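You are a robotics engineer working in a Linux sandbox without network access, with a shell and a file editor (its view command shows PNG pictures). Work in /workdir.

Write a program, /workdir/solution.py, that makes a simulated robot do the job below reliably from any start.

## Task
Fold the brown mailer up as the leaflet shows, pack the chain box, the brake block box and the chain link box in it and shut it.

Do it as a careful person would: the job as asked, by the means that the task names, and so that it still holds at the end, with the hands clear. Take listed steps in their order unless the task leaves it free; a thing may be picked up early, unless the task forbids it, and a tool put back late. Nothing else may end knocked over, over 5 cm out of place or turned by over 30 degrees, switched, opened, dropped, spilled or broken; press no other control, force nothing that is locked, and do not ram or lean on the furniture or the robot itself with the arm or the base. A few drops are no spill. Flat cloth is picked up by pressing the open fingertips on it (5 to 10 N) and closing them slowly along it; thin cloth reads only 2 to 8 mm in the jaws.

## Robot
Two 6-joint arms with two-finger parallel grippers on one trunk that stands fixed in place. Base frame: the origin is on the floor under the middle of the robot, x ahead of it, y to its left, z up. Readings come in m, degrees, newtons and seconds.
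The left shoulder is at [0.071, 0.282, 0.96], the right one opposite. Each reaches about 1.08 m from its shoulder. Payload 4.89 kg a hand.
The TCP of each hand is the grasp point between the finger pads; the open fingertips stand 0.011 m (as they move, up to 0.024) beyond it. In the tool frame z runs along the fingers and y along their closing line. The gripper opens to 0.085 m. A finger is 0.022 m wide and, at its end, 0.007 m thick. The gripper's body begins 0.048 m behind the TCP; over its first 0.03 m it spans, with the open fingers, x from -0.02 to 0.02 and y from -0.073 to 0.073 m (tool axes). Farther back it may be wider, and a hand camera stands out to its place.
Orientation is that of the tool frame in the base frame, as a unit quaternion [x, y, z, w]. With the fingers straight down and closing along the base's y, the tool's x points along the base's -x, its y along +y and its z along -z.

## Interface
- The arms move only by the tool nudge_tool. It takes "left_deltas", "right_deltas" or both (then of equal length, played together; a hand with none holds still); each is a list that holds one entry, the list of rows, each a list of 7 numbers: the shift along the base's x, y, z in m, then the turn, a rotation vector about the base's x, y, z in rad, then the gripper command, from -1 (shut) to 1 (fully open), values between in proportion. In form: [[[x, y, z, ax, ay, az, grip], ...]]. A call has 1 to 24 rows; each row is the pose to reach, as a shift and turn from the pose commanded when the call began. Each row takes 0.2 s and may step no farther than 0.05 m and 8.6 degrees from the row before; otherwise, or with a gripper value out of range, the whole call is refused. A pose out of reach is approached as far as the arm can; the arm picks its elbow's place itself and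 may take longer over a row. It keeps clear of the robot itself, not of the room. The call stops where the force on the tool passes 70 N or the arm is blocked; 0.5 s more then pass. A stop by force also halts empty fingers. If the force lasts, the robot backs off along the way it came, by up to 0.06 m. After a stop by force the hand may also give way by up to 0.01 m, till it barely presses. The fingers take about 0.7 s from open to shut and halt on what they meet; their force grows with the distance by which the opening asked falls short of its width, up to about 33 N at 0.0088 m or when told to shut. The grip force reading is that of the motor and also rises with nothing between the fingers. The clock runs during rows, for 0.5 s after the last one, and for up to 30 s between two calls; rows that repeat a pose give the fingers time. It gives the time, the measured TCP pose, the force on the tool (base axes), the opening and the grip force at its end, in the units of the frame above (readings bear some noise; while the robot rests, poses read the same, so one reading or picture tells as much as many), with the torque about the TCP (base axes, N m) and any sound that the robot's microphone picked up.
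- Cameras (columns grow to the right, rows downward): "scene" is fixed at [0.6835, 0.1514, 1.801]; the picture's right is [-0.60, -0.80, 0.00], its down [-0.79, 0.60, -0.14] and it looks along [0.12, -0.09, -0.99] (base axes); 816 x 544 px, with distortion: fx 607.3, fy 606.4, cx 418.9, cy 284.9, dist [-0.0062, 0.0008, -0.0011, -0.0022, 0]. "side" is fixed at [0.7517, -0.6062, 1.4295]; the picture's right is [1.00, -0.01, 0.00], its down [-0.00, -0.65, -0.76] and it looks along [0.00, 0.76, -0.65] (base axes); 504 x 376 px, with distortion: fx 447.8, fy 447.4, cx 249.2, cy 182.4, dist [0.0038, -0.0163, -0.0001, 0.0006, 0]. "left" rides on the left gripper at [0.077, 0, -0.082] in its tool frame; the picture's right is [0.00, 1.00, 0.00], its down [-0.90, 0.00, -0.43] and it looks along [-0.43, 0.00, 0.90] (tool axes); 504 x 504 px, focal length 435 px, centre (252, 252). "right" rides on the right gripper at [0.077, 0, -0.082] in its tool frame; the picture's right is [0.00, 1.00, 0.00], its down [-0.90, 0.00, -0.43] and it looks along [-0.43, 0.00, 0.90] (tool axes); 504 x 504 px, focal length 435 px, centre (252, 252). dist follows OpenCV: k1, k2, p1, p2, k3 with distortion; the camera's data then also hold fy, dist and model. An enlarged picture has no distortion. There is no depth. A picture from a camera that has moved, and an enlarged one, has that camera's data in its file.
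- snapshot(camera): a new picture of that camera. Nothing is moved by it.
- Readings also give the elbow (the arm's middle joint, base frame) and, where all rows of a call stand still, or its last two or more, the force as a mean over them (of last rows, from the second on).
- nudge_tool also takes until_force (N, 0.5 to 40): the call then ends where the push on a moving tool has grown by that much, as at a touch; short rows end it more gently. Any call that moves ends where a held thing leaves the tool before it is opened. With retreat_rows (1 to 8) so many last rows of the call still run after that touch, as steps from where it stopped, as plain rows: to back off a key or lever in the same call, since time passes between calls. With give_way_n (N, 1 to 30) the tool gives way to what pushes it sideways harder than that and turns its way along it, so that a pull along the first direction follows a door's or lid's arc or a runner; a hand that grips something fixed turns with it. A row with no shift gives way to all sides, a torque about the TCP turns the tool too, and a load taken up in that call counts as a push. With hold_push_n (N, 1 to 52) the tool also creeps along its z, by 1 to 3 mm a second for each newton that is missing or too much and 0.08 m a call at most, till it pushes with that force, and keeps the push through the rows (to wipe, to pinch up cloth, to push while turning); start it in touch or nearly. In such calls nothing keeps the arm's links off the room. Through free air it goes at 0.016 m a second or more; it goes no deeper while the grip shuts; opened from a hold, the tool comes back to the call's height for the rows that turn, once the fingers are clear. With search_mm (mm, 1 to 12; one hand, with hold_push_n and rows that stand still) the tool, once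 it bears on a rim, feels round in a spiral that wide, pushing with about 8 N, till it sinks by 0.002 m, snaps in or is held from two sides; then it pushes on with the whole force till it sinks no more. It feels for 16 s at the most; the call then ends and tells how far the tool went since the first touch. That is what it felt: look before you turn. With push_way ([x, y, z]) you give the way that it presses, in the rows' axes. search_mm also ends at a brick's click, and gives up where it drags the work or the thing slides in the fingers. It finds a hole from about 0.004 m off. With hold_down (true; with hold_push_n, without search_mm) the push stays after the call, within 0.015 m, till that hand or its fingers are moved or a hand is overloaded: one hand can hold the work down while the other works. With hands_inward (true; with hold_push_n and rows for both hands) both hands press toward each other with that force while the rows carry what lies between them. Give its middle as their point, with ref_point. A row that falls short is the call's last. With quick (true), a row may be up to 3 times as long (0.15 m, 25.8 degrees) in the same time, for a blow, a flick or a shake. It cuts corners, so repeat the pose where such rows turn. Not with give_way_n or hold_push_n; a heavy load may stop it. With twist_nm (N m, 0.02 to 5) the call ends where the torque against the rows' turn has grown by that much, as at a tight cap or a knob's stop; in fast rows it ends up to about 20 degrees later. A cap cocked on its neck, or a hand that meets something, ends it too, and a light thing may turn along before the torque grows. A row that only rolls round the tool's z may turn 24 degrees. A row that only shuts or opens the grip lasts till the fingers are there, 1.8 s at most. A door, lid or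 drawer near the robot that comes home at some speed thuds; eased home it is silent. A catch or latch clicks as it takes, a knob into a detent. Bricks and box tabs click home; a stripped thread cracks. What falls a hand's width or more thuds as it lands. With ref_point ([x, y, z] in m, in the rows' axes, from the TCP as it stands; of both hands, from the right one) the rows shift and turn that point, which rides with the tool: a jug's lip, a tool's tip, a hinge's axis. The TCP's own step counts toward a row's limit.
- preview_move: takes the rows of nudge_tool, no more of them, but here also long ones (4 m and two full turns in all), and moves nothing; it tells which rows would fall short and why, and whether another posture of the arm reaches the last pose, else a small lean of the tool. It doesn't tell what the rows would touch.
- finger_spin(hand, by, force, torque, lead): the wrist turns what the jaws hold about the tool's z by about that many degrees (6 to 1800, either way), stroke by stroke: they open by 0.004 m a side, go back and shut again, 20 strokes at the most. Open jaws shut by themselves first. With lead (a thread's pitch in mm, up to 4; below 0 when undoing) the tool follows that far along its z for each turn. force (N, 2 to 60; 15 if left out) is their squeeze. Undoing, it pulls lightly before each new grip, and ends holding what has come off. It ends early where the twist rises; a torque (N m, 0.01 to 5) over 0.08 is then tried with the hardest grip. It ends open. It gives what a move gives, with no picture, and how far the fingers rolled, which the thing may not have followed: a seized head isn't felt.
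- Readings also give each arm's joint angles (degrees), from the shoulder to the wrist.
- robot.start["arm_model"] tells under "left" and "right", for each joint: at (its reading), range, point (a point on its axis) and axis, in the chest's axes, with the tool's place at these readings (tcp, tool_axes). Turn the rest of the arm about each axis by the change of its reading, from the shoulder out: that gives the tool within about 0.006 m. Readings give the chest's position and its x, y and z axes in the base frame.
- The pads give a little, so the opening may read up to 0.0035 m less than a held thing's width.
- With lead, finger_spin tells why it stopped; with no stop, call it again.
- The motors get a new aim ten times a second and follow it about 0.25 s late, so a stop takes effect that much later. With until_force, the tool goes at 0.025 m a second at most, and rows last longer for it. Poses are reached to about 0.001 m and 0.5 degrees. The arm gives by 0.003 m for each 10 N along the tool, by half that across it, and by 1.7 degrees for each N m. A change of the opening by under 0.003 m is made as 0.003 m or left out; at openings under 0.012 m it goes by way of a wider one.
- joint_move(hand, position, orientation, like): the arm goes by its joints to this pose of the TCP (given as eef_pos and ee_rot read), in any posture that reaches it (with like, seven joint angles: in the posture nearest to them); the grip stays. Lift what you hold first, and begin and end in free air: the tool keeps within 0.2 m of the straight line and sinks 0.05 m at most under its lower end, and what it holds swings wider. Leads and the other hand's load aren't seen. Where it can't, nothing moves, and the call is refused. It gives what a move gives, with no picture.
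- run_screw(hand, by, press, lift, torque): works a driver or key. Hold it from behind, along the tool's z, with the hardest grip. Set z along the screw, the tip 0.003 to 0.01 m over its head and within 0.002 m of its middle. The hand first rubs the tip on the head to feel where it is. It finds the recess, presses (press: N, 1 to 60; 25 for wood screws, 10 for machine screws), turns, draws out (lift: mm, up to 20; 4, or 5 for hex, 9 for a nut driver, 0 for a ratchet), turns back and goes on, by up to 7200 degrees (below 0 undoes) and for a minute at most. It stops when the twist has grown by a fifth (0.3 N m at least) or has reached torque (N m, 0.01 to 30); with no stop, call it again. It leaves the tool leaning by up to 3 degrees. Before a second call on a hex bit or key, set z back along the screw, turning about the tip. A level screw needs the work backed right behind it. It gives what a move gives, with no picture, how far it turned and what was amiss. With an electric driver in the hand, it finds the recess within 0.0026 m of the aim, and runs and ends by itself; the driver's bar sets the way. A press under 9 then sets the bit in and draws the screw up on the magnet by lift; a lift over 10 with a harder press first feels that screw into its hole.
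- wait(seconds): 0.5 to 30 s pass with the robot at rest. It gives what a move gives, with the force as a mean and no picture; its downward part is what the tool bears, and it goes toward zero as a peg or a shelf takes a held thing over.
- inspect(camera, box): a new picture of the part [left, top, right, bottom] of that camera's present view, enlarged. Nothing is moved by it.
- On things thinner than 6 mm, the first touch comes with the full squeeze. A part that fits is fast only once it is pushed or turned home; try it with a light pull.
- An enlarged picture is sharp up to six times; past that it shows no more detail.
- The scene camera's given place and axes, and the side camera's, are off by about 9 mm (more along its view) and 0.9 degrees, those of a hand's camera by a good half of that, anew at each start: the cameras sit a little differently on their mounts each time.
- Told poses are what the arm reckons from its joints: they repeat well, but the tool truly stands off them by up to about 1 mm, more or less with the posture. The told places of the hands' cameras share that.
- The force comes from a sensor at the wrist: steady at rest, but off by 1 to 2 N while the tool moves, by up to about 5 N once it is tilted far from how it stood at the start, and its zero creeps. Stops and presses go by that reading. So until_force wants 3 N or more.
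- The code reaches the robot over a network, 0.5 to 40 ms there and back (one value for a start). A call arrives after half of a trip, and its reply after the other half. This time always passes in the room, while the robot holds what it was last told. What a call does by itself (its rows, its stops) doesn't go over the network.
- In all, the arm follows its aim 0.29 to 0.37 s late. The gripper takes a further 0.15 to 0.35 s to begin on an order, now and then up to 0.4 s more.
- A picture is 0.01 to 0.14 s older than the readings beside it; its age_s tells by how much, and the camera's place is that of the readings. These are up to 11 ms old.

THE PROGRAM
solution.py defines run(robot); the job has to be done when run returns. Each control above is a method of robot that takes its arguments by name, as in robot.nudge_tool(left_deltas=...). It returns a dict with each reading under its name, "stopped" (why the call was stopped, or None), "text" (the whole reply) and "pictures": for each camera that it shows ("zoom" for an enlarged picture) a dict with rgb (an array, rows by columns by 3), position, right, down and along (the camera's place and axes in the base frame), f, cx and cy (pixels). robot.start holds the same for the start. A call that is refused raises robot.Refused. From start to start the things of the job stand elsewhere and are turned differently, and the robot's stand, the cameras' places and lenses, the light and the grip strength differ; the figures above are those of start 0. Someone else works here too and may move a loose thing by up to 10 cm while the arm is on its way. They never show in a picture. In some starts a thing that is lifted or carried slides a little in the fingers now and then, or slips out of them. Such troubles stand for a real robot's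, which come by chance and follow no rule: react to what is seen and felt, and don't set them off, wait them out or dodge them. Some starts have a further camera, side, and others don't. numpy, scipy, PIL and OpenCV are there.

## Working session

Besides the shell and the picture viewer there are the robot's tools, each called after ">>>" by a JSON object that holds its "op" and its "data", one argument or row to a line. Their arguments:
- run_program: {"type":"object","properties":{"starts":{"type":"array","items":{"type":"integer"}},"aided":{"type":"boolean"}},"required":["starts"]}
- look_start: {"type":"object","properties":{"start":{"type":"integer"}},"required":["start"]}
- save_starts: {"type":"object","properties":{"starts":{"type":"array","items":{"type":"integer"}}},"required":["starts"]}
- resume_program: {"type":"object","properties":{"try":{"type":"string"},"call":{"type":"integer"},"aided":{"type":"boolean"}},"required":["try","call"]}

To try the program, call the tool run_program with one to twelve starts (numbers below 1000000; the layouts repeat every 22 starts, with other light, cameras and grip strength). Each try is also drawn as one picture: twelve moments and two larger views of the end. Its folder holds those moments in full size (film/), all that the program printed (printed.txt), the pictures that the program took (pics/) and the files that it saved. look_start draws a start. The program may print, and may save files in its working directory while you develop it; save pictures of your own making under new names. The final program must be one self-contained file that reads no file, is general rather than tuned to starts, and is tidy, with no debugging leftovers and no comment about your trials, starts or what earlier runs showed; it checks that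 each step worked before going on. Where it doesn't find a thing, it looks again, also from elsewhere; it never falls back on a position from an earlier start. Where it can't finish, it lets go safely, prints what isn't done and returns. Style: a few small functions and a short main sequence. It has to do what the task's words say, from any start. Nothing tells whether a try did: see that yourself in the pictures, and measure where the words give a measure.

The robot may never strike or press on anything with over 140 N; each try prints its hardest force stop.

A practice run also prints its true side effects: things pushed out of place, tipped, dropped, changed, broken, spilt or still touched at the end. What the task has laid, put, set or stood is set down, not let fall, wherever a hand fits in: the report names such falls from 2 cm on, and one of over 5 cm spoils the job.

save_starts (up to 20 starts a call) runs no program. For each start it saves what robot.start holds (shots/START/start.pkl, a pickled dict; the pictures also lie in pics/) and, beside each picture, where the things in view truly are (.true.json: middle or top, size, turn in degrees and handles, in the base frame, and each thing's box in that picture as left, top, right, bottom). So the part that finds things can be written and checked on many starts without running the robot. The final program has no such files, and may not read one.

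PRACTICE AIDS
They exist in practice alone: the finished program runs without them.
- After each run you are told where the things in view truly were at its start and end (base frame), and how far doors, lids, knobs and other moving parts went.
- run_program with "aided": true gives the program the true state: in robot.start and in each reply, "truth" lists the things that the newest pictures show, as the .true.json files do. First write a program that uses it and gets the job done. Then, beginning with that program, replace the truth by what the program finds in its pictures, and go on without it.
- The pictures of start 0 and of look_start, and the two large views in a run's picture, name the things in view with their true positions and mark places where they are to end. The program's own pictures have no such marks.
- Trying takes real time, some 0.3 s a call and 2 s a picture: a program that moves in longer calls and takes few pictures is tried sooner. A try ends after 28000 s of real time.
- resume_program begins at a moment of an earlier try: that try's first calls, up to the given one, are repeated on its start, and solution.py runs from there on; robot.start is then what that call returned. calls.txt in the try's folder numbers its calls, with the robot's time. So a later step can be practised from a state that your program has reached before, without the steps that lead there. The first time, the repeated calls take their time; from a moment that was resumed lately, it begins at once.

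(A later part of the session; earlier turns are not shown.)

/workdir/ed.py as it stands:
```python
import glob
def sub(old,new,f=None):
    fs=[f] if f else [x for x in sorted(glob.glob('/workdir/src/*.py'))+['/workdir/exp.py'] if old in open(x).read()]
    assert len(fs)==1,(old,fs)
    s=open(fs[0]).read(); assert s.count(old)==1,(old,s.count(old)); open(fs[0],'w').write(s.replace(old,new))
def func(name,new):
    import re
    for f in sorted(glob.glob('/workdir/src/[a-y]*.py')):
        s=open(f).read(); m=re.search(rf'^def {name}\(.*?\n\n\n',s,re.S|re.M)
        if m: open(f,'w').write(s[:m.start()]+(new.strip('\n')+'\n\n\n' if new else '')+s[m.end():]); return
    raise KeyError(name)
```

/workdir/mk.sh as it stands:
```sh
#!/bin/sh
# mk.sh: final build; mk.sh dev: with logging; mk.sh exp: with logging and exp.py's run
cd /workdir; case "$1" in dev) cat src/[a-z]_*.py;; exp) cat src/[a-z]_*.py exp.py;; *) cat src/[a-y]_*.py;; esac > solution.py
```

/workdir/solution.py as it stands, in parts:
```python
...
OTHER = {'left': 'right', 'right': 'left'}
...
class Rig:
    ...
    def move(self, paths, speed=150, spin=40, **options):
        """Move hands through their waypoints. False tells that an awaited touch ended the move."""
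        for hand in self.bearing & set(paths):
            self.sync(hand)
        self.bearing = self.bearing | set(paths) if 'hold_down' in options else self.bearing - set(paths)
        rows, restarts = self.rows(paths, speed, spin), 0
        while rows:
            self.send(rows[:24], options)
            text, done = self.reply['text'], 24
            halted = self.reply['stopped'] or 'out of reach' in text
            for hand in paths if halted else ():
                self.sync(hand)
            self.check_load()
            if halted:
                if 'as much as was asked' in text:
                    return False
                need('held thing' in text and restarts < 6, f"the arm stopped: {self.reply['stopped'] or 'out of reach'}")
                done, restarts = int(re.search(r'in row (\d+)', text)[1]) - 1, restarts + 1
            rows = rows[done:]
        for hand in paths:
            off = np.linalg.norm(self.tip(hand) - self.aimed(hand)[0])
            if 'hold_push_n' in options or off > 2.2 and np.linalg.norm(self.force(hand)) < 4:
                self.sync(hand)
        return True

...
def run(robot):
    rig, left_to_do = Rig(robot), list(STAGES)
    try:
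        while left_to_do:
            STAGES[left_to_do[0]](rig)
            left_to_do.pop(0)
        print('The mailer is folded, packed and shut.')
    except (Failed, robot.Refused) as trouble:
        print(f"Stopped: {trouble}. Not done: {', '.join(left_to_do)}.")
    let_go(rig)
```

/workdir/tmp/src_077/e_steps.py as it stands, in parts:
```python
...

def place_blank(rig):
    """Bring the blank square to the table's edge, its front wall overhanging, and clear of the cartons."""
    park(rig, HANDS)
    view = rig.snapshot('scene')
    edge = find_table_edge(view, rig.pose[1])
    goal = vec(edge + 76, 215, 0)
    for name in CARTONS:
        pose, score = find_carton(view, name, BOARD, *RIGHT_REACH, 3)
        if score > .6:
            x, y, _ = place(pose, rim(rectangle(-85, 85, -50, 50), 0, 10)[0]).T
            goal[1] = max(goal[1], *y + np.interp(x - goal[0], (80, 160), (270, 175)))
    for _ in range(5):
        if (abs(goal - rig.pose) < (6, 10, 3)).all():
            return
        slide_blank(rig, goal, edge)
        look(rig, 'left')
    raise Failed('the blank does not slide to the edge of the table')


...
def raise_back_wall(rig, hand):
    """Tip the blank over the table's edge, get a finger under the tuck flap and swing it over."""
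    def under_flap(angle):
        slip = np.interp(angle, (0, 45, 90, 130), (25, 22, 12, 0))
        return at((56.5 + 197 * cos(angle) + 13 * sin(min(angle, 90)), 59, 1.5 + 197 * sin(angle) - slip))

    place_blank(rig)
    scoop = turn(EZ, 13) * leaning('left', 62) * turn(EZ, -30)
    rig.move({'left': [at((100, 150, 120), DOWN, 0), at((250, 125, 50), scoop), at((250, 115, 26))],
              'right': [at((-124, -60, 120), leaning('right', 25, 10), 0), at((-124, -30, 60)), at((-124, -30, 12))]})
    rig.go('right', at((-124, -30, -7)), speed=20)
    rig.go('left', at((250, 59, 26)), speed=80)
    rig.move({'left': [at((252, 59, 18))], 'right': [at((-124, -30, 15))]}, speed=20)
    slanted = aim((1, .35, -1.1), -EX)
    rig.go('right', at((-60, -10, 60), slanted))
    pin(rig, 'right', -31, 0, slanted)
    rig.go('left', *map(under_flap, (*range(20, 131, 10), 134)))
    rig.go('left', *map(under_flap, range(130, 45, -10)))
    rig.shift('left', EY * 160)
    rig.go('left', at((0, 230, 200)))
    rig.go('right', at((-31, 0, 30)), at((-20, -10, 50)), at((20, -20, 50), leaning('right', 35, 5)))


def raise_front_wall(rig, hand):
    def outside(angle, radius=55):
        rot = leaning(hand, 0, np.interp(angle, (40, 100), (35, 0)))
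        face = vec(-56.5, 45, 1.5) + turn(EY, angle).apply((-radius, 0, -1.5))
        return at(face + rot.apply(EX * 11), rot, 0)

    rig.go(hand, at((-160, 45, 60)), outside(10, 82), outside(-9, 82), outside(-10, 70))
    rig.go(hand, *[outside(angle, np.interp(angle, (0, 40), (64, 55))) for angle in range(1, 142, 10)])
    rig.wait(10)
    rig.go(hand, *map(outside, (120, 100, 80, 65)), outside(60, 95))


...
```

```bash
cd /workdir && python3 - <<'E'
from ed import *
sub("""            halted = self.reply['stopped'] or 'out of reach' in text
""","""            halted = self.reply['stopped'] or ('out of reach' if 'out of reach' in text else None)
""")
sub("""f"the arm stopped: {self.reply['stopped'] or 'out of reach'}")""","""f'the arm stopped: {halted}')""")
s=open('src/e_steps.py').read()
a=s.index("    place_blank(rig)\n    scoop"); b=s.index("def raise_front_wall")
body=s[a:b].replace("'left'","hand").replace("'right'","other").replace("    scoop = turn","    other, scoop = OTHER[hand], turn")
open('src/e_steps.py','w').write(s[:a]+body+s[b:])
sub("    except (Failed, robot.Refused) as trouble:\n        print(f\"Stopped","    except Exception as trouble:\n        print(f\"Stopped")
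E
sed -n '/^def raise_back_wall/,/^def raise_front/p' src/e_steps.py; sh mk.sh && awk 'length>120' solution.py; python3 -c "import solution" && rm -rf __pycache__ && cp solution.py tmp/final_a.py
```

```text
def raise_back_wall(rig, hand):
    """Tip the blank over the table's edge, get a finger under the tuck flap and swing it over."""
    def under_flap(angle):
        slip = np.interp(angle, (0, 45, 90, 130), (25, 22, 12, 0))
        return at((56.5 + 197 * cos(angle) + 13 * sin(min(angle, 90)), 59, 1.5 + 197 * sin(angle) - slip))

    place_blank(rig)
    other, scoop = OTHER[hand], turn(EZ, 13) * leaning(hand, 62) * turn(EZ, -30)
    rig.move({hand: [at((100, 150, 120), DOWN, 0), at((250, 125, 50), scoop), at((250, 115, 26))],
              other: [at((-124, -60, 120), leaning(other, 25, 10), 0), at((-124, -30, 60)), at((-124, -30, 12))]})
    rig.go(other, at((-124, -30, -7)), speed=20)
    rig.go(hand, at((250, 59, 26)), speed=80)
    rig.move({hand: [at((252, 59, 18))], other: [at((-124, -30, 15))]}, speed=20)
    slanted = aim((1, .35, -1.1), -EX)
    rig.go(other, at((-60, -10, 60), slanted))
    pin(rig, other, -31, 0, slanted)
    rig.go(hand, *map(under_flap, (*range(20, 131, 10), 134)))
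    rig.go(hand, *map(under_flap, range(130, 45, -10)))
    rig.shift(hand, EY * 160)
    rig.go(hand, at((0, 230, 200)))
    rig.go(other, at((-31, 0, 30)), at((-20, -10, 50)), at((20, -20, 50), leaning(other, 35, 5)))


def raise_front_wall(rig, hand):
```

>>> {"op": "run_program", "data": {
  "starts": [100,101,102,103,104,105,106,107,108,109,110]
}}

```text
start 100: the program ran to its end; ended at 699 s after 315 calls; force stops 0; side effects: none; picture: runs/078_start100/film.png
truly, at the start (base frame, m): brown mailer middle [0.752, 0.211, 0.741], turned -90.0 degrees; chain box middle [0.687, -0.18, 0.758], turned 104.0 degrees; brown mailer inside top [0.756, 0.211, 0.743], turned -90.0 degrees; brake block box middle [0.772, -0.157, 0.758], turned 99.0 degrees; chain link box middle [0.857, -0.148, 0.757], turned 106.0 degrees; brown mailer left front ear middle [0.661, 0.326, 0.741], turned to -0.0 degrees (shut 90.0, open 0.0); brown mailer front wall middle [0.66, 0.211, 0.741], turned to 0.0 degrees (shut 90.0, open 0.0); brown mailer left outer wall middle [0.752, 0.341, 0.741], turned to -0.0 degrees (shut 90.0, open 0.0); brown mailer left wall top middle [0.752, 0.381, 0.741], turned to 0.0 degrees (shut 90.0, open 0.0); brown mailer left inner wall middle [0.752, 0.42, 0.741], turned to 0.0 degrees (shut 90.0, open 0.0); brown mailer left back ear middle [0.844, 0.327, 0.741], turned to 0.0 degrees (shut 90.0, open 0.0); brown mailer right front ear middle [0.661, 0.096, 0.741], turned to -0.0 degrees (shut 90.0, open 0.0); brown mailer back wall middle [0.846, 0.212, 0.741], turned to -0.0 degrees (shut 90.0, open 0.0); brown mailer right outer wall middle [0.753, 0.081, 0.741], turned to -0.0 degrees (shut 90.0, open 0.0);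 order board middle [0.773, -0.162, 0.744], turned 102.0 degrees; brown mailer right back ear middle [0.844, 0.096, 0.741], turned to 0.0 degrees (shut 90.0, open 0.0)
truly, at the end (base frame, m): brown mailer middle [0.667, 0.204, 0.741], turned -88.0 degrees; chain box middle [0.666, 0.196, 0.752], turned 95.0 degrees; brown mailer inside top [0.671, 0.204, 0.743], turned -88.0 degrees; brake block box middle [0.672, 0.193, 0.77], turned 2.0 degrees; chain link box middle [0.671, 0.193, 0.787], turned 2.0 degrees; brown mailer left wall top middle [0.664, 0.294, 0.814], turned to 91.5 degrees (shut 90.0, open 0.0); brown mailer left front ear middle [0.632, 0.293, 0.777], turned to 89.5 degrees (shut 90.0, open 0.0); brown mailer left outer wall middle [0.663, 0.298, 0.778], turned to 89.6 degrees (shut 90.0, open 0.0); brown mailer left lid wing middle [0.665, 0.284, 0.787], turned to 93.8 degrees (shut 90.0, open 0.0); brown mailer left inner wall middle [0.664, 0.29, 0.778], turned to 87.9 degrees (shut 90.0, open 0.0); brown mailer left back ear middle [0.694, 0.295, 0.776], turned to 89.5 degrees (shut 90.0, open 0.0)
truly, parts that move: brown mailer left front ear turns from 90 (shut) to 0 (open) degrees: -0 at the start, -6.8 to 165.6 on the way, 89.5 at the end; brown mailer front wall turns from 90 (shut) to 0 (open) degrees: 0 at the start, -4.5 to 138.4 on the way, 89.3 at the end; brown mailer left outer wall turns from 90 (shut) to 0 (open) degrees: -0 at the start, -0 to 90.5 on the way, 89.6 at the end; brown mailer left wall top turns from 90 (shut) to 0 (open) degrees: 0 at the start, -0.2 to 94.5 on the way, 91.5 at the end; brown mailer left inner wall turns from 90 (shut) to 0 (open) degrees: 0 at the start, 0 to 149.8 on the way, 87.9 at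 the end; brown mailer left back ear turns from 90 (shut) to 0 (open) degrees: 0 at the start, 0 to 164.2 on the way, 89.5 at the end; brown mailer right front ear turns from 90 (shut) to 0 (open) degrees: -0 at the start, -6.8 to 164 on the way, 89.5 at the end; brown mailer back wall turns from 90 (shut) to 0 (open) degrees: -0 at the start, -1.2 to 130.2 on the way, 91 at the end
Looking again: the brake block box does not lie flat under the hand.
The mailer is folded, packed and shut.

start 101: the program ran to its end; ended at 689 s after 305 calls; force stops 0; side effects: none; picture: runs/078_start101/film.png
truly, at the start (base frame, m): brown mailer middle [0.76, 0.342, 0.741], turned -99.0 degrees; chain box middle [0.695, -0.043, 0.758], turned 75.0 degrees; brown mailer inside top [0.764, 0.342, 0.743], turned -99.0 degrees; brake block box middle [0.78, -0.064, 0.758], turned 70.0 degrees; chain link box middle [0.859, -0.097, 0.757], turned 77.0 degrees; order board middle [0.779, -0.069, 0.744], turned 73.0 degrees; brown mailer front wall middle [0.669, 0.357, 0.741], turned to 0.0 degrees (shut 90.0, open 0.0); brown mailer right front ear middle [0.651, 0.244, 0.741], turned to -0.0 degrees (shut 90.0, open 0.0); brown mailer left front ear middle [0.688, 0.471, 0.741], turned to -0.0 degrees (shut 90.0, open 0.0); brown mailer right outer wall middle [0.739, 0.214, 0.741], turned to -0.0 degrees (shut 90.0, open 0.0); brown mailer right inner wall middle [0.726, 0.136, 0.741], turned to 0.0 degrees (shut 90.0, open 0.0); brown mailer right wall top middle [0.733, 0.175, 0.741], turned to 0.0 degrees (shut 90.0, open 0.0); brown mailer left outer wall middle [0.781, 0.471, 0.741], turned to -0.0 degrees (shut 90.0, open 0.0); brown mailer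 left wall top middle [0.788, 0.51, 0.741], turned to 0.0 degrees (shut 90.0, open 0.0)
truly, at the end (base frame, m): brown mailer middle [0.666, 0.206, 0.741], turned -89.0 degrees; chain box middle [0.667, 0.199, 0.752], turned 91.0 degrees; brown mailer inside top [0.67, 0.206, 0.743], turned -89.0 degrees; brake block box middle [0.674, 0.194, 0.77], turned 1.0 degrees; chain link box middle [0.67, 0.196, 0.787], turned 1.0 degrees; brown mailer left wall top middle [0.664, 0.296, 0.814], turned to 91.8 degrees (shut 90.0, open 0.0); brown mailer left front ear middle [0.633, 0.296, 0.777], turned to 89.5 degrees (shut 90.0, open 0.0); brown mailer left outer wall middle [0.664, 0.3, 0.778], turned to 89.6 degrees (shut 90.0, open 0.0); brown mailer left lid wing middle [0.666, 0.285, 0.787], turned to 96.3 degrees (shut 90.0, open 0.0); brown mailer left inner wall middle [0.664, 0.292, 0.778], turned to 87.7 degrees (shut 90.0, open 0.0); brown mailer left back ear middle [0.695, 0.297, 0.776], turned to 89.5 degrees (shut 90.0, open 0.0)
truly, parts that move: brown mailer front wall turns from 90 (shut) to 0 (open) degrees: 0 at the start, -3.9 to 138.5 on the way, 89.3 at the end; brown mailer right front ear turns from 90 (shut) to 0 (open) degrees: -0 at the start, -7 to 163.7 on the way, 89.5 at the end; brown mailer left front ear turns from 90 (shut) to 0 (open) degrees: -0 at the start, -7 to 163.2 on the way, 89.5 at the end; brown mailer right outer wall turns from 90 (shut) to 0 (open) degrees: -0 at the start, -0 to 90.4 on the way, 89.6 at the end; brown mailer right inner wall turns from 90 (shut) to 0 (open) degrees: 0 at the start, 0 to 150 on the way, 90 at the end; brown mailer right wall top turns from 90 (shut) to 0 (open) degrees: 0 at the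 start, -0.3 to 93.8 on the way, 89.4 at the end; brown mailer left outer wall turns from 90 (shut) to 0 (open) degrees: -0 at the start, -0 to 90.4 on the way, 89.6 at the end; brown mailer left wall top turns from 90 (shut) to 0 (open) degrees: 0 at the start, -0.3 to 94.7 on the way, 91.8 at the end
The mailer is folded, packed and shut.

start 102: the program ran to its end; ended at 688 s after 305 calls; force stops 0; side effects: none; picture: runs/078_start102/film.png
truly, at the start (base frame, m): brown mailer middle [0.77, 0.22, 0.741], turned -89.0 degrees; chain box middle [0.786, -0.267, 0.758], turned 173.0 degrees; brown mailer inside top [0.774, 0.22, 0.743], turned -89.0 degrees; brake block box middle [0.795, -0.179, 0.758], turned 168.0 degrees; chain link box middle [0.818, -0.097, 0.757], turned 175.0 degrees; brown mailer front wall middle [0.677, 0.218, 0.741], turned to 0.0 degrees (shut 90.0, open 0.0); brown mailer left front ear middle [0.676, 0.333, 0.741], turned to -0.0 degrees (shut 90.0, open 0.0); brown mailer left outer wall middle [0.767, 0.35, 0.741], turned to -0.0 degrees (shut 90.0, open 0.0); brown mailer right front ear middle [0.68, 0.103, 0.741], turned to -0.0 degrees (shut 90.0, open 0.0); brown mailer left wall top middle [0.766, 0.39, 0.741], turned to 0.0 degrees (shut 90.0, open 0.0); brown mailer back wall middle [0.863, 0.222, 0.741], turned to -0.0 degrees (shut 90.0, open 0.0); brown mailer right outer wall middle [0.772, 0.09, 0.741], turned to -0.0 degrees (shut 90.0, open 0.0); brown mailer left back ear middle [0.859, 0.337, 0.741], turned to 0.0 degrees (shut 90.0, open 0.0); brown mailer left inner wall middle [0.766, 0.429, 0.741], turned to 0.0 degrees (shut 90.0, open 0.0); brown mailer right wall top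 middle [0.773, 0.05, 0.741], turned to 0.0 degrees (shut 90.0, open 0.0); brown mailer right back ear middle [0.863, 0.106, 0.741], turned to 0.0 degrees (shut 90.0, open 0.0)
truly, at the end (base frame, m): brown mailer middle [0.673, 0.203, 0.741], turned -89.0 degrees; chain box middle [0.674, 0.197, 0.752], turned -90.0 degrees; brown mailer inside top [0.677, 0.203, 0.743], turned -89.0 degrees; brake block box middle [0.679, 0.191, 0.77], turned -179.0 degrees; chain link box middle [0.679, 0.192, 0.787], turned -180.0 degrees; brown mailer left wall top middle [0.673, 0.293, 0.814], turned to 91.9 degrees (shut 90.0, open 0.0); brown mailer left front ear middle [0.641, 0.293, 0.777], turned to 89.5 degrees (shut 90.0, open 0.0); brown mailer left outer wall middle [0.672, 0.296, 0.778], turned to 89.6 degrees (shut 90.0, open 0.0); brown mailer left lid wing middle [0.674, 0.282, 0.787], turned to 94.9 degrees (shut 90.0, open 0.0); brown mailer left inner wall middle [0.673, 0.289, 0.778], turned to 87.5 degrees (shut 90.0, open 0.0)
truly, parts that move: brown mailer front wall turns from 90 (shut) to 0 (open) degrees: 0 at the start, -3.9 to 138.2 on the way, 89.3 at the end; brown mailer left front ear turns from 90 (shut) to 0 (open) degrees: -0 at the start, -6.3 to 163.4 on the way, 89.5 at the end; brown mailer left outer wall turns from 90 (shut) to 0 (open) degrees: -0 at the start, -0 to 90.4 on the way, 89.6 at the end; brown mailer right front ear turns from 90 (shut) to 0 (open) degrees: -0 at the start, -6.3 to 164.7 on the way, 89.5 at the end; brown mailer left wall top turns from 90 (shut) to 0 (open) degrees: 0 at the start, -0.3 to 94.9 on the way, 91.9 at the end; brown mailer back wall turns from 90 (shut) to 0 (open) degrees: -0 at the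 start, -0.7 to 130.2 on the way, 91 at the end; brown mailer right outer wall turns from 90 (shut) to 0 (open) degrees: -0 at the start, -0 to 90.4 on the way, 89.6 at the end; brown mailer left back ear turns from 90 (shut) to 0 (open) degrees: 0 at the start, 0 to 163.7 on the way, 89.5 at the end
The mailer is folded, packed and shut.

start 103: the program ran to its end; ended at 716 s after 321 calls; force stops 0; side effects: none; picture: runs/078_start103/film.png
truly, at the start (base frame, m): brown mailer middle [0.757, 0.11, 0.741], turned -81.0 degrees; chain box middle [0.899, -0.236, 0.758], turned -76.0 degrees; brown mailer inside top [0.761, 0.111, 0.743], turned -81.0 degrees; brake block box middle [0.814, -0.259, 0.758], turned -81.0 degrees; chain link box middle [0.729, -0.268, 0.757], turned -74.0 degrees; brown mailer left front ear middle [0.65, 0.21, 0.741], turned to -0.0 degrees (shut 90.0, open 0.0); brown mailer front wall middle [0.666, 0.096, 0.741], turned to 0.0 degrees (shut 90.0, open 0.0); brown mailer left outer wall middle [0.738, 0.239, 0.741], turned to -0.0 degrees (shut 90.0, open 0.0); brown mailer left wall top middle [0.732, 0.278, 0.741], turned to 0.0 degrees (shut 90.0, open 0.0); brown mailer left inner wall middle [0.727, 0.317, 0.741], turned to 0.0 degrees (shut 90.0, open 0.0); order board middle [0.813, -0.254, 0.744], turned -78.0 degrees; brown mailer left back ear middle [0.831, 0.238, 0.741], turned to 0.0 degrees (shut 90.0, open 0.0); brown mailer right front ear middle [0.684, -0.017, 0.741], turned to -0.0 degrees (shut 90.0, open 0.0); brown mailer back wall middle [0.85, 0.124, 0.741], turned to -0.0 degrees (shut 90.0, open 0.0); brown mailer right outer wall middle [0.777, -0.018, 0.741], turned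 to -0.0 degrees (shut 90.0, open 0.0); brown mailer right inner wall middle [0.788, -0.097, 0.741], turned to 0.0 degrees (shut 90.0, open 0.0)
truly, at the end (base frame, m): brown mailer middle [0.668, 0.205, 0.741], turned -91.0 degrees; chain box middle [0.669, 0.196, 0.752], turned -91.0 degrees; brown mailer inside top [0.672, 0.205, 0.743], turned -91.0 degrees; brake block box middle [0.674, 0.195, 0.77], turned 178.0 degrees; chain link box middle [0.67, 0.195, 0.787], turned 179.0 degrees; brown mailer left wall top middle [0.669, 0.295, 0.814], turned to 92.0 degrees (shut 90.0, open 0.0); brown mailer left front ear middle [0.638, 0.296, 0.777], turned to 89.5 degrees (shut 90.0, open 0.0); brown mailer left outer wall middle [0.669, 0.299, 0.778], turned to 89.6 degrees (shut 90.0, open 0.0); brown mailer left lid wing middle [0.67, 0.285, 0.787], turned to 95.1 degrees (shut 90.0, open 0.0); brown mailer left inner wall middle [0.669, 0.292, 0.778], turned to 87.4 degrees (shut 90.0, open 0.0); brown mailer left back ear middle [0.7, 0.295, 0.776], turned to 89.5 degrees (shut 90.0, open 0.0)
truly, parts that move: brown mailer left front ear turns from 90 (shut) to 0 (open) degrees: -0 at the start, -6.6 to 164.4 on the way, 89.5 at the end; brown mailer front wall turns from 90 (shut) to 0 (open) degrees: 0 at the start, -4 to 138.3 on the way, 89.3 at the end; brown mailer left outer wall turns from 90 (shut) to 0 (open) degrees: -0 at the start, -0 to 90.4 on the way, 89.6 at the end; brown mailer left wall top turns from 90 (shut) to 0 (open) degrees: 0 at the start, -0.2 to 94.8 on the way, 92 at the end; brown mailer left inner wall turns from 90 (shut) to 0 (open) degrees: 0 at the start, 0 to 149.2 on the way, 87.4 at the end; brown mailer left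 back ear turns from 90 (shut) to 0 (open) degrees: 0 at the start, 0 to 164.7 on the way, 89.5 at the end; brown mailer right front ear turns from 90 (shut) to 0 (open) degrees: -0 at the start, -6.6 to 163.6 on the way, 89.5 at the end; brown mailer back wall turns from 90 (shut) to 0 (open) degrees: -0 at the start, -0.8 to 130.3 on the way, 91 at the end
The mailer is folded, packed and shut.

start 104: the program ran to its end; ended at 688 s after 303 calls; force stops 0; side effects: none; picture: runs/078_start104/film.png
truly, at the start (base frame, m): brown mailer middle [0.792, 0.215, 0.741], turned -79.0 degrees; chain box middle [0.753, -0.108, 0.758], turned 14.0 degrees; brown mailer inside top [0.796, 0.216, 0.743], turned -79.0 degrees; brake block box middle [0.776, -0.193, 0.758], turned 9.0 degrees; chain link box middle [0.784, -0.278, 0.757], turned 16.0 degrees; order board middle [0.771, -0.194, 0.744], turned 12.0 degrees; brown mailer front wall middle [0.7, 0.198, 0.741], turned to 0.0 degrees (shut 90.0, open 0.0); brown mailer left front ear middle [0.68, 0.311, 0.741], turned to -0.0 degrees (shut 90.0, open 0.0); brown mailer right front ear middle [0.723, 0.085, 0.741], turned to -0.0 degrees (shut 90.0, open 0.0); brown mailer left outer wall middle [0.768, 0.343, 0.741], turned to -0.0 degrees (shut 90.0, open 0.0); brown mailer left wall top middle [0.76, 0.382, 0.741], turned to 0.0 degrees (shut 90.0, open 0.0); brown mailer right inner wall middle [0.83, 0.009, 0.741], turned to 0.0 degrees (shut 90.0, open 0.0); brown mailer left inner wall middle [0.753, 0.42, 0.741], turned to 0.0 degrees (shut 90.0, open 0.0); brown mailer right outer wall middle [0.816, 0.087, 0.741], turned to -0.0 degrees (shut 90.0, open 0.0); brown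 mailer right wall top middle [0.823, 0.048, 0.741], turned to 0.0 degrees (shut 90.0, open 0.0)
truly, at the end (base frame, m): brown mailer middle [0.719, 0.15, 0.741], turned -88.0 degrees; chain box middle [0.72, 0.143, 0.752], turned 91.0 degrees; brown mailer inside top [0.723, 0.15, 0.743], turned -88.0 degrees; brake block box middle [0.724, 0.14, 0.77], turned 2.0 degrees; chain link box middle [0.723, 0.139, 0.787], turned 2.0 degrees
truly, parts that move: brown mailer front wall turns from 90 (shut) to 0 (open) degrees: 0 at the start, -4 to 138.7 on the way, 89.3 at the end; brown mailer left front ear turns from 90 (shut) to 0 (open) degrees: -0 at the start, -7.3 to 163.7 on the way, 89.5 at the end; brown mailer right front ear turns from 90 (shut) to 0 (open) degrees: -0 at the start, -7.3 to 162.9 on the way, 89.5 at the end; brown mailer left outer wall turns from 90 (shut) to 0 (open) degrees: -0 at the start, -0 to 90.4 on the way, 89.6 at the end; brown mailer left wall top turns from 90 (shut) to 0 (open) degrees: 0 at the start, -0.3 to 94.6 on the way, 91.9 at the end; brown mailer right inner wall turns from 90 (shut) to 0 (open) degrees: 0 at the start, 0 to 149.6 on the way, 89.3 at the end; brown mailer left inner wall turns from 90 (shut) to 0 (open) degrees: 0 at the start, 0 to 149.3 on the way, 87.5 at the end; brown mailer right outer wall turns from 90 (shut) to 0 (open) degrees: -0 at the start, -0 to 90.4 on the way, 89.6 at the end
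The mailer is folded, packed and shut.

start 105: the program ran to its end; ended at 678 s after 305 calls; force stops 0; side effects: none; picture: runs/078_start105/film.png
truly, at the start (base frame, m): brown mailer middle [0.748, 0.27, 0.741], turned -97.0 degrees; chain box middle [0.705, -0.097, 0.758], turned 91.0 degrees; brown mailer inside top [0.752, 0.27, 0.743], turned -97.0 degrees; brake block box middle [0.793, -0.093, 0.758], turned 86.0 degrees; chain link box middle [0.878, -0.103, 0.757], turned 93.0 degrees; order board middle [0.793, -0.098, 0.744], turned 89.0 degrees; brown mailer front wall middle [0.656, 0.282, 0.741], turned to 0.0 degrees (shut 90.0, open 0.0); brown mailer right front ear middle [0.643, 0.168, 0.741], turned to -0.0 degrees (shut 90.0, open 0.0); brown mailer left front ear middle [0.672, 0.397, 0.741], turned to -0.0 degrees (shut 90.0, open 0.0); brown mailer right inner wall middle [0.721, 0.063, 0.741], turned to 0.0 degrees (shut 90.0, open 0.0); brown mailer right outer wall middle [0.732, 0.142, 0.741], turned to -0.0 degrees (shut 90.0, open 0.0); brown mailer right wall top middle [0.726, 0.102, 0.741], turned to 0.0 degrees (shut 90.0, open 0.0); brown mailer left outer wall middle [0.765, 0.399, 0.741], turned to -0.0 degrees (shut 90.0, open 0.0)
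truly, at the end (base frame, m): brown mailer middle [0.672, 0.203, 0.741], turned -88.0 degrees; chain box middle [0.673, 0.198, 0.752], turned 91.0 degrees; brown mailer inside top [0.676, 0.203, 0.743], turned -88.0 degrees; brake block box middle [0.681, 0.192, 0.77], turned 3.0 degrees; chain link box middle [0.669, 0.194, 0.787], turned 2.0 degrees; brown mailer left wall top middle [0.669, 0.293, 0.814], turned to 92.2 degrees (shut 90.0, open 0.0); brown mailer left front ear middle [0.637, 0.291, 0.777], turned to 89.5 degrees (shut 90.0, open 0.0); brown mailer left outer wall middle [0.669, 0.296, 0.778], turned to 89.6 degrees (shut 90.0, open 0.0); brown mailer left lid wing middle [0.67, 0.282, 0.787], turned to 94.7 degrees (shut 90.0, open 0.0); brown mailer left inner wall middle [0.669, 0.289, 0.778], turned to 87.2 degrees (shut 90.0, open 0.0); brown mailer left back ear middle [0.699, 0.294, 0.776], turned to 89.5 degrees (shut 90.0, open 0.0)
truly, parts that move: brown mailer front wall turns from 90 (shut) to 0 (open) degrees: 0 at the start, -4 to 138.1 on the way, 89.3 at the end; brown mailer right front ear turns from 90 (shut) to 0 (open) degrees: -0 at the start, -6.2 to 164.8 on the way, 89.5 at the end; brown mailer left front ear turns from 90 (shut) to 0 (open) degrees: -0 at the start, -6.2 to 162.9 on the way, 89.5 at the end; brown mailer right inner wall turns from 90 (shut) to 0 (open) degrees: 0 at the start, 0 to 150.2 on the way, 90.5 at the end; brown mailer right outer wall turns from 90 (shut) to 0 (open) degrees: -0 at the start, -0 to 90.5 on the way, 89.6 at the end; brown mailer right wall top turns from 90 (shut) to 0 (open) degrees: 0 at the start, -0.2 to 93.5 on the way, 88.9 at the end; brown mailer left outer wall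 turns from 90 (shut) to 0 (open) degrees: -0 at the start, -0 to 90.4 on the way, 89.6 at the end; brown mailer left wall top turns from 90 (shut) to 0 (open) degrees: 0 at the start, -0.3 to 94.8 on the way, 92.2 at the end
The mailer is folded, packed and shut.

start 106: the program ran to its end; ended at 697 s after 304 calls; force stops 0; side effects: none; picture: runs/078_start106/film.png
truly, at the start (base frame, m): brown mailer middle [0.738, 0.225, 0.741], turned -100.0 degrees; chain box middle [0.912, -0.013, 0.758], turned 4.0 degrees; brown mailer inside top [0.742, 0.224, 0.743], turned -100.0 degrees; brake block box middle [0.921, -0.101, 0.758], turned -1.0 degrees; chain link box middle [0.916, -0.186, 0.757], turned 6.0 degrees; brown mailer left front ear middle [0.668, 0.354, 0.741], turned to -0.0 degrees (shut 90.0, open 0.0); brown mailer front wall middle [0.647, 0.241, 0.741], turned to 0.0 degrees (shut 90.0, open 0.0); brown mailer left outer wall middle [0.761, 0.353, 0.741], turned to -0.0 degrees (shut 90.0, open 0.0); brown mailer left wall top middle [0.768, 0.392, 0.741], turned to 0.0 degrees (shut 90.0, open 0.0); brown mailer left inner wall middle [0.774, 0.431, 0.741], turned to 0.0 degrees (shut 90.0, open 0.0); brown mailer right front ear middle [0.628, 0.127, 0.741], turned to -0.0 degrees (shut 90.0, open 0.0); brown mailer left back ear middle [0.848, 0.322, 0.741], turned to 0.0 degrees (shut 90.0, open 0.0); brown mailer back wall middle [0.83, 0.209, 0.741], turned to -0.0 degrees (shut 90.0, open 0.0); brown mailer right outer wall middle [0.716, 0.097, 0.741], turned to -0.0 degrees (shut 90.0, open 0.0); brown mailer right wall top middle [0.709, 0.057, 0.741], turned to 0.0 degrees (shut 90.0, open 0.0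); brown mailer right back ear middle [0.809, 0.095, 0.741], turned to 0.0 degrees (shut 90.0, open 0.0)
truly, at the end (base frame, m): brown mailer middle [0.668, 0.205, 0.741], turned -85.0 degrees; chain box middle [0.67, 0.2, 0.752], turned 97.0 degrees; brown mailer inside top [0.672, 0.205, 0.743], turned -85.0 degrees; brake block box middle [0.675, 0.196, 0.77], turned 5.0 degrees; chain link box middle [0.676, 0.196, 0.787], turned 5.0 degrees; brown mailer left wall top middle [0.661, 0.295, 0.814], turned to 91.8 degrees (shut 90.0, open 0.0); brown mailer left front ear middle [0.629, 0.292, 0.777], turned to 89.5 degrees (shut 90.0, open 0.0); brown mailer left outer wall middle [0.66, 0.298, 0.778], turned to 89.6 degrees (shut 90.0, open 0.0); brown mailer left inner wall middle [0.661, 0.291, 0.778], turned to 87.6 degrees (shut 90.0, open 0.0); brown mailer left lid wing middle [0.663, 0.284, 0.785], turned to 95.3 degrees (shut 90.0, open 0.0); brown mailer left back ear middle [0.691, 0.297, 0.776], turned to 89.5 degrees (shut 90.0, open 0.0)
truly, parts that move: brown mailer left front ear turns from 90 (shut) to 0 (open) degrees: -0 at the start, -8.4 to 164.7 on the way, 89.5 at the end; brown mailer front wall turns from 90 (shut) to 0 (open) degrees: 0 at the start, -3.9 to 139.2 on the way, 89.3 at the end; brown mailer left outer wall turns from 90 (shut) to 0 (open) degrees: -0 at the start, -0 to 90.4 on the way, 89.6 at the end; brown mailer left wall top turns from 90 (shut) to 0 (open) degrees: 0 at the start, -0.3 to 94.9 on the way, 91.8 at the end; brown mailer left inner wall turns from 90 (shut) to 0 (open) degrees: 0 at the start, 0 to 151.6 on the way, 87.6 at the end; brown mailer right front ear turns from 90 (shut) to 0 (open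) degrees: -0 at the start, -8.4 to 164.4 on the way, 89.5 at the end; brown mailer left back ear turns from 90 (shut) to 0 (open) degrees: 0 at the start, 0 to 165.6 on the way, 89.5 at the end; brown mailer back wall turns from 90 (shut) to 0 (open) degrees: -0 at the start, -0.8 to 130.5 on the way, 91 at the end
The mailer is folded, packed and shut.

start 107: the program ran to its end; ended at 713 s after 314 calls; force stops 0; side effects: none; picture: runs/078_start107/film.png
truly, at the start (base frame, m): brown mailer middle [0.722, 0.28, 0.741], turned -75.0 degrees; chain box middle [0.785, -0.078, 0.758], turned 100.0 degrees; brown mailer inside top [0.726, 0.281, 0.743], turned -75.0 degrees; brake block box middle [0.871, -0.062, 0.758], turned 95.0 degrees; chain link box middle [0.957, -0.059, 0.757], turned 102.0 degrees; brown mailer front wall middle [0.632, 0.256, 0.741], turned to 0.0 degrees (shut 90.0, open 0.0); brown mailer left front ear middle [0.604, 0.367, 0.741], turned to -0.0 degrees (shut 90.0, open 0.0); brown mailer right front ear middle [0.663, 0.145, 0.741], turned to -0.0 degrees (shut 90.0, open 0.0); brown mailer left outer wall middle [0.688, 0.405, 0.741], turned to -0.0 degrees (shut 90.0, open 0.0); brown mailer left wall top middle [0.678, 0.444, 0.741], turned to 0.0 degrees (shut 90.0, open 0.0); brown mailer right outer wall middle [0.755, 0.154, 0.741], turned to -0.0 degrees (shut 90.0, open 0.0); brown mailer left inner wall middle [0.668, 0.482, 0.741], turned to 0.0 degrees (shut 90.0, open 0.0); brown mailer back wall middle [0.812, 0.304, 0.741], turned to -0.0 degrees (shut 90.0, open 0.0); brown mailer left back ear middle [0.781, 0.414, 0.741], turned to 0.0 degrees (shut 90.0, open 0.0); brown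 mailer right wall top middle [0.765, 0.115, 0.741], turned to 0.0 degrees (shut 90.0, open 0.0); brown mailer right back ear middle [0.84, 0.192, 0.741], turned to 0.0 degrees (shut 90.0, open 0.0)
truly, at the end (base frame, m): brown mailer middle [0.664, 0.211, 0.741], turned -90.0 degrees; chain box middle [0.663, 0.205, 0.752], turned 90.0 degrees; brown mailer inside top [0.668, 0.211, 0.743], turned -90.0 degrees; brake block box middle [0.668, 0.202, 0.77], turned 0.0 degrees; chain link box middle [0.667, 0.202, 0.787], turned 0.0 degrees; brown mailer left wall top middle [0.664, 0.301, 0.814], turned to 91.9 degrees (shut 90.0, open 0.0); brown mailer left front ear middle [0.632, 0.301, 0.777], turned to 89.5 degrees (shut 90.0, open 0.0); brown mailer left outer wall middle [0.664, 0.304, 0.778], turned to 89.6 degrees (shut 90.0, open 0.0); brown mailer left lid wing middle [0.665, 0.291, 0.787], turned to 94.1 degrees (shut 90.0, open 0.0); brown mailer left inner wall middle [0.664, 0.297, 0.778], turned to 87.5 degrees (shut 90.0, open 0.0); brown mailer left back ear middle [0.695, 0.301, 0.776], turned to 89.5 degrees (shut 90.0, open 0.0)
truly, parts that move: brown mailer front wall turns from 90 (shut) to 0 (open) degrees: 0 at the start, -4 to 137.2 on the way, 89.3 at the end; brown mailer left front ear turns from 90 (shut) to 0 (open) degrees: -0 at the start, -4.6 to 165 on the way, 89.5 at the end; brown mailer right front ear turns from 90 (shut) to 0 (open) degrees: -0 at the start, -4.6 to 165.3 on the way, 89.5 at the end; brown mailer left outer wall turns from 90 (shut) to 0 (open) degrees: -0 at the start, -0 to 90.5 on the way, 89.6 at the end; brown mailer left wall top turns from 90 (shut) to 0 (open) degrees: 0 at the start, -0.2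 to 94.9 on the way, 91.9 at the end; brown mailer right outer wall turns from 90 (shut) to 0 (open) degrees: -0 at the start, -0 to 90.4 on the way, 89.6 at the end; brown mailer left inner wall turns from 90 (shut) to 0 (open) degrees: 0 at the start, 0 to 149.8 on the way, 87.5 at the end; brown mailer back wall turns from 90 (shut) to 0 (open) degrees: -0 at the start, -0.8 to 130.9 on the way, 91 at the end
The mailer is folded, packed and shut.

start 108: the program ran to its end; ended at 348 s after 142 calls; force stops 0; side effects: none; picture: runs/078_start108/film.png
truly, at the start (base frame, m): brown mailer middle [0.756, 0.227, 0.741], turned -110.0 degrees; chain box middle [0.932, -0.122, 0.758], turned -98.0 degrees; brown mailer inside top [0.76, 0.226, 0.743], turned -110.0 degrees; brake block box middle [0.844, -0.113, 0.758], turned -103.0 degrees; chain link box middle [0.762, -0.09, 0.757], turned -96.0 degrees; brown mailer front wall middle [0.669, 0.259, 0.741], turned to -0.0 degrees (shut 90.0, open 0.0); brown mailer left front ear middle [0.71, 0.367, 0.741], turned to -0.0 degrees (shut 90.0, open 0.0); brown mailer left outer wall middle [0.801, 0.349, 0.741], turned to -0.0 degrees (shut 90.0, open 0.0); brown mailer right front ear middle [0.63, 0.151, 0.741], turned to -0.0 degrees (shut 90.0, open 0.0); brown mailer left wall top middle [0.815, 0.386, 0.741], turned to 0.0 degrees (shut 90.0, open 0.0); brown mailer left inner wall middle [0.829, 0.423, 0.741], turned to 0.0 degrees (shut 90.0, open 0.0); brown mailer right outer wall middle [0.711, 0.105, 0.741], turned to -0.0 degrees (shut 90.0, open 0.0); brown mailer back wall middle [0.843, 0.195, 0.741], turned to -0.0 degrees (shut 90.0, open 0.0); brown mailer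 left back ear middle [0.882, 0.303, 0.741], turned to 0.0 degrees (shut 90.0, open 0.0); brown mailer right wall top middle [0.697, 0.068, 0.741], turned to 0.0 degrees (shut 90.0, open 0.0); brown mailer right back ear middle [0.802, 0.087, 0.741], turned to 0.0 degrees (shut 90.0, open 0.0)
truly, at the end (base frame, m): brown mailer middle [0.722, 0.238, 0.741], turned -92.0 degrees; chain box middle [0.932, -0.122, 0.758], turned -98.0 degrees; brown mailer inside top [0.726, 0.238, 0.743], turned -92.0 degrees; brake block box middle [0.844, -0.113, 0.758], turned -103.0 degrees; chain link box middle [0.762, -0.09, 0.757], turned -96.0 degrees; brown mailer left inner wall middle [0.728, 0.411, 0.778], turned to 88.7 degrees (shut 90.0, open 0.0); brown mailer left front ear middle [0.683, 0.329, 0.782], turned to 90.6 degrees (shut 90.0, open 0.0); brown mailer left wall top middle [0.728, 0.407, 0.742], turned to 1.4 degrees (shut 90.0, open 0.0)
truly, parts that move: brown mailer front wall turns from 90 (shut) to 0 (open) degrees: -0 at the start, -4.1 to 138.3 on the way, 74.1 at the end; brown mailer left front ear turns from 90 (shut) to 0 (open) degrees: -0 at the start, -6.6 to 164.3 on the way, 90.6 at the end; brown mailer left outer wall turns from 90 (shut) to 0 (open) degrees: -0 at the start, -0 to 0.3 on the way, 0 at the end; brown mailer right front ear turns from 90 (shut) to 0 (open) degrees: -0 at the start, -6.6 to 163 on the way, 90.4 at the end; brown mailer left wall top turns from 90 (shut) to 0 (open) degrees: 0 at the start, 0 to 9.3 on the way, 1.4 at the end; brown mailer left inner wall turns from 90 (shut) to 0 (open) degrees: 0 at the start, 0 to 150 on the way, 88.7 at the end; brown mailer right outer wall turns from 90 (shut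) to 0 (open) degrees: -0 at the start, -0 to 0.4 on the way, 0 at the end; brown mailer back wall turns from 90 (shut) to 0 (open) degrees: -0 at the start, -0.8 to 130.3 on the way, 49.9 at the end
Stopped: the right inner wall does not stay folded. Not done: folding its ears in, locking its side walls, packing the three boxes, shutting the lid.

start 109: the program ran to its end; ended at 683 s after 305 calls; force stops 0; side effects: none; picture: runs/078_start109/film.png
truly, at the start (base frame, m): brown mailer middle [0.733, 0.255, 0.741], turned -79.0 degrees; chain box middle [0.702, -0.131, 0.758], turned 55.0 degrees; brown mailer inside top [0.737, 0.256, 0.743], turned -79.0 degrees; brake block box middle [0.775, -0.181, 0.758], turned 50.0 degrees; chain link box middle [0.837, -0.239, 0.757], turned 57.0 degrees; brown mailer left front ear middle [0.62, 0.35, 0.741], turned to -0.0 degrees (shut 90.0, open 0.0); brown mailer left outer wall middle [0.707, 0.383, 0.741], turned to -0.0 degrees (shut 90.0, open 0.0); brown mailer left wall top middle [0.699, 0.422, 0.741], turned to 0.0 degrees (shut 90.0, open 0.0); brown mailer left inner wall middle [0.692, 0.46, 0.741], turned to 0.0 degrees (shut 90.0, open 0.0); brown mailer front wall middle [0.642, 0.237, 0.741], turned to 0.0 degrees (shut 90.0, open 0.0); order board middle [0.772, -0.185, 0.744], turned 53.0 degrees; brown mailer left back ear middle [0.8, 0.386, 0.741], turned to 0.0 degrees (shut 90.0, open 0.0); brown mailer back wall middle [0.824, 0.274, 0.741], turned to -0.0 degrees (shut 90.0, open 0.0); brown mailer right front ear middle [0.666, 0.124, 0.741], turned to -0.0 degrees (shut 90.0, open 0.0); brown mailer left lid wing middle [0.892, 0.399, 0.741], turned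 to 0.0 degrees (shut 90.0, open 0.0); brown mailer right outer wall middle [0.759, 0.128, 0.741], turned to -0.0 degrees (shut 90.0, open 0.0)
truly, at the end (base frame, m): brown mailer middle [0.67, 0.208, 0.741], turned -89.0 degrees; chain box middle [0.671, 0.2, 0.752], turned 94.0 degrees; brown mailer inside top [0.674, 0.208, 0.743], turned -89.0 degrees; brake block box middle [0.675, 0.196, 0.77], turned 1.0 degrees; chain link box middle [0.675, 0.198, 0.787], turned 1.0 degrees; brown mailer left wall top middle [0.668, 0.298, 0.814], turned to 91.8 degrees (shut 90.0, open 0.0); brown mailer left front ear middle [0.636, 0.297, 0.777], turned to 89.5 degrees (shut 90.0, open 0.0); brown mailer left outer wall middle [0.668, 0.301, 0.778], turned to 89.6 degrees (shut 90.0, open 0.0); brown mailer left lid wing middle [0.67, 0.287, 0.786], turned to 94.5 degrees (shut 90.0, open 0.0); brown mailer left inner wall middle [0.668, 0.294, 0.778], turned to 87.6 degrees (shut 90.0, open 0.0); brown mailer left back ear middle [0.699, 0.298, 0.776], turned to 89.5 degrees (shut 90.0, open 0.0)
truly, parts that move: brown mailer left front ear turns from 90 (shut) to 0 (open) degrees: -0 at the start, -6.4 to 163.3 on the way, 89.5 at the end; brown mailer left outer wall turns from 90 (shut) to 0 (open) degrees: -0 at the start, -0 to 90.4 on the way, 89.6 at the end; brown mailer left wall top turns from 90 (shut) to 0 (open) degrees: 0 at the start, -0.3 to 95 on the way, 91.8 at the end; brown mailer left inner wall turns from 90 (shut) to 0 (open) degrees: 0 at the start, 0 to 150.7 on the way, 87.6 at the end; brown mailer front wall turns from 90 (shut) to 0 (open) degrees: 0 at the start, -4.3 to 138.2 on the way, 89.3 at the end; brown mailer left back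 ear turns from 90 (shut) to 0 (open) degrees: 0 at the start, 0 to 163.5 on the way, 89.5 at the end; brown mailer back wall turns from 90 (shut) to 0 (open) degrees: -0 at the start, -1.2 to 130.2 on the way, 91 at the end; brown mailer right front ear turns from 90 (shut) to 0 (open) degrees: -0 at the start, -6.4 to 165.7 on the way, 89.5 at the end
The mailer is folded, packed and shut.

start 110: the program ran to its end; ended at 71 s after 38 calls; force stops 0; side effects: none; picture: runs/078_start110/film.png
truly, at the start (base frame, m): brown mailer middle [0.781, 0.225, 0.741], turned -74.0 degrees; chain box middle [0.736, -0.157, 0.758], turned 105.0 degrees; brown mailer inside top [0.785, 0.226, 0.743], turned -74.0 degrees; brake block box middle [0.82, -0.133, 0.758], turned 100.0 degrees; chain link box middle [0.905, -0.123, 0.757], turned 107.0 degrees; brown mailer left front ear middle [0.662, 0.311, 0.741], turned to -0.0 degrees (shut 90.0, open 0.0); brown mailer left outer wall middle [0.745, 0.35, 0.741], turned to -0.0 degrees (shut 90.0, open 0.0); brown mailer left wall top middle [0.734, 0.389, 0.741], turned to 0.0 degrees (shut 90.0, open 0.0); brown mailer front wall middle [0.692, 0.2, 0.741], turned to 0.0 degrees (shut 90.0, open 0.0); brown mailer left inner wall middle [0.724, 0.426, 0.741], turned to 0.0 degrees (shut 90.0, open 0.0); brown mailer left back ear middle [0.838, 0.361, 0.741], turned to 0.0 degrees (shut 90.0, open 0.0); brown mailer right front ear middle [0.725, 0.089, 0.741], turned to -0.0 degrees (shut 90.0, open 0.0); brown mailer back wall middle [0.871, 0.251, 0.741], turned to -0.0 degrees (shut 90.0, open 0.0); brown mailer right outer wall middle [0.817, 0.1, 0.741], turned to -0.0 degrees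 (shut 90.0, open 0.0); order board middle [0.821, -0.138, 0.744], turned 103.0 degrees; brown mailer left lid wing middle [0.928, 0.381, 0.741], turned to 0.0 degrees (shut 90.0, open 0.0)
truly, at the end (base frame, m): brown mailer middle [0.781, 0.225, 0.741], turned -74.0 degrees; chain box middle [0.736, -0.157, 0.758], turned 105.0 degrees; brown mailer inside top [0.785, 0.226, 0.743], turned -74.0 degrees; brake block box middle [0.82, -0.133, 0.758], turned 100.0 degrees; chain link box middle [0.905, -0.123, 0.757], turned 107.0 degrees; brown mailer left inner wall middle [0.724, 0.426, 0.741], turned to 0.0 degrees (shut 90.0, open 0.0); brown mailer left front ear middle [0.662, 0.311, 0.741], turned to -0.0 degrees (shut 90.0, open 0.0)
truly, parts that move: brown mailer left front ear turns from 90 (shut) to 0 (open) degrees: -0 at the start, -0 to -0 on the way, -0 at the end; brown mailer left outer wall turns from 90 (shut) to 0 (open) degrees: -0 at the start, -0 to -0 on the way, -0 at the end; brown mailer left wall top turns from 90 (shut) to 0 (open) degrees: 0 at the start, 0 to 0 on the way, 0 at the end; brown mailer front wall turns from 90 (shut) to 0 (open) degrees: 0 at the start, 0 to 0 on the way, 0 at the end; brown mailer left inner wall turns from 90 (shut) to 0 (open) degrees: 0 at the start, 0 to 0 on the way, 0 at the end; brown mailer left back ear turns from 90 (shut) to 0 (open) degrees: 0 at the start, 0 to 0 on the way, 0 at the end; brown mailer right front ear turns from 90 (shut) to 0 (open) degrees: -0 at the start, -0 to -0 on the way, -0 at the end; brown mailer back wall turns from 90 (shut) to 0 (open) degrees: -0 at the start, -0 to -0 on the way, -0 at the end
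Stopped: the flat mailer is not found. Not done: finding the mailer, raising its front and back walls, folding its ears in, locking its side walls, packing the three boxes, shutting the lid.
```

```bash
cd /workdir; ls runs/078_start110 runs/078_start110/pics | tr '\n' ' ' | cut -c1-1200; echo; cut -c1-110 runs/078_start110/calls.txt | head -24; cat dv.py
```

```text
runs/078_start110: calls.txt film film.png pics printed.txt solution.py  runs/078_start110/pics: 000_left.json 000_left.png 000_right.json 000_right.png 000_scene.json 000_scene.png 000_side.json 000_side.png 002_scene.json 002_scene.png 003_zoom.json 003_zoom.png 004_zoom.json 004_zoom.png 006_left.json 006_left.png 009_left.json 009_left.png 011_left.json 011_left.png 014_left.json 014_left.png 018_right.json 018_right.png 020_right.json 020_right.png 023_side.json 023_side.png 025_scene.json 025_scene.png 026_zoom.json 026_zoom.png 027_zoom.json 027_zoom.png 029_left.json 029_left.png 032_left.json 032_left.png 034_left.json 034_left.png 037_left.json 037_left.png 041_right.json 041_right.png 043_right.json 043_right.png 

1 2.2 s nudge_tool
2 2.2 s snapshot
3 3.3 s inspect
4 3.4 s inspect
5 6.0 s nudge_tool
6 6.0 s snapshot
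7 8.1 s nudge_tool
8 8.1 s snapshot
9 10.7 s nudge_tool
10 10.7 s snapshot
11 15.3 s nudge_tool
12 15.3 s snapshot
13 18.4 s nudge_tool
14 22.3 s nudge_tool
15 22.3 s snapshot
16 25.1 s nudge_tool
17 25.1 s snapshot
18 28.5 s nudge_tool
19 35.8 s snapshot
20 36.7 s snapshot
21 37.6 s inspect
22 37.7 s inspect
23 40.4 s nudge_tool
24 40.4 s snapshot
import glob,pickle,time,sys
exec(''.join(open(f).read() for f in sorted(glob.glob('/workdir/src/[a-y]_*.py'))))
np.set_printoptions(precision=1,suppress=True,linewidth=200)
def load(f):
    d=pickle.load(open(f,'rb')); E={}
    d['views']=[View(c,{**D,'rgb':cv2.imdecode(D['rgb'],1)},E.setdefault(c,e),d['hands'][c][2] if c in HANDS else None) for c,D,e in d['views']]; d['errors']=E
    return d
def show(v,pts=(),k=1,gamma=.7):
    im=cv2.resize((255*(v.rgb/255)**gamma).astype(np.uint8)[...,::-1],None,fx=k,fy=k,interpolation=cv2.INTER_CUBIC)
    for P,c in zip(pts,((255,0,0),(0,0,255),(0,255,0))):
        for p in (v.project(P)+.5)*k-.5:
            if abs(p).max()<5000: cv2.circle(im,tuple(np.rint(p*16).astype(int)),12,c,-1,cv2.LINE_AA,4)
    return im
def sheet(ims,n=3,names=()):
    H=max(i.shape[0] for i in ims);W=max(i.shape[1] for i in ims)
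    ims=[np.pad(i,((0,H-i.shape[0]),(0,W-i.shape[1]),(0,0))) for i in ims]
    for i,t in zip(ims,names): cv2.putText(i,str(t),(4,16),0,.5,(0,255,255),1)
    while len(ims)%n: ims.append(ims[0]*0)
    cv2.imwrite('/workdir/tmp/m.jpg',np.vstack([np.hstack(ims[i:i+n]) for i in range(0,len(ims),n)]))
def spare(hand,tip,rot,gap=0):
    s=SIDE[hand]; z=rot.apply(EZ); W=tip-z*(242.2+finger_length(gap))-vec(60,s*420,960)
    a=np.arctan2(W[1],W[0])+s*np.arcsin(127/np.hypot(*W[:2])); n=vec(-np.sin(a),np.cos(a),0)
    W4=W-100*unit(np.cross(z,n)); return 817-np.linalg.norm(W4-n*(W4@n))
def short(n): return ''.join(w[0] for w in n.split())
def overlay(v,pose,folds,k=1):
    return show(v,[place(pose,visible_edges(folded(folds),folds,unplace(pose,v.stand()[0]))[0])],k)
```

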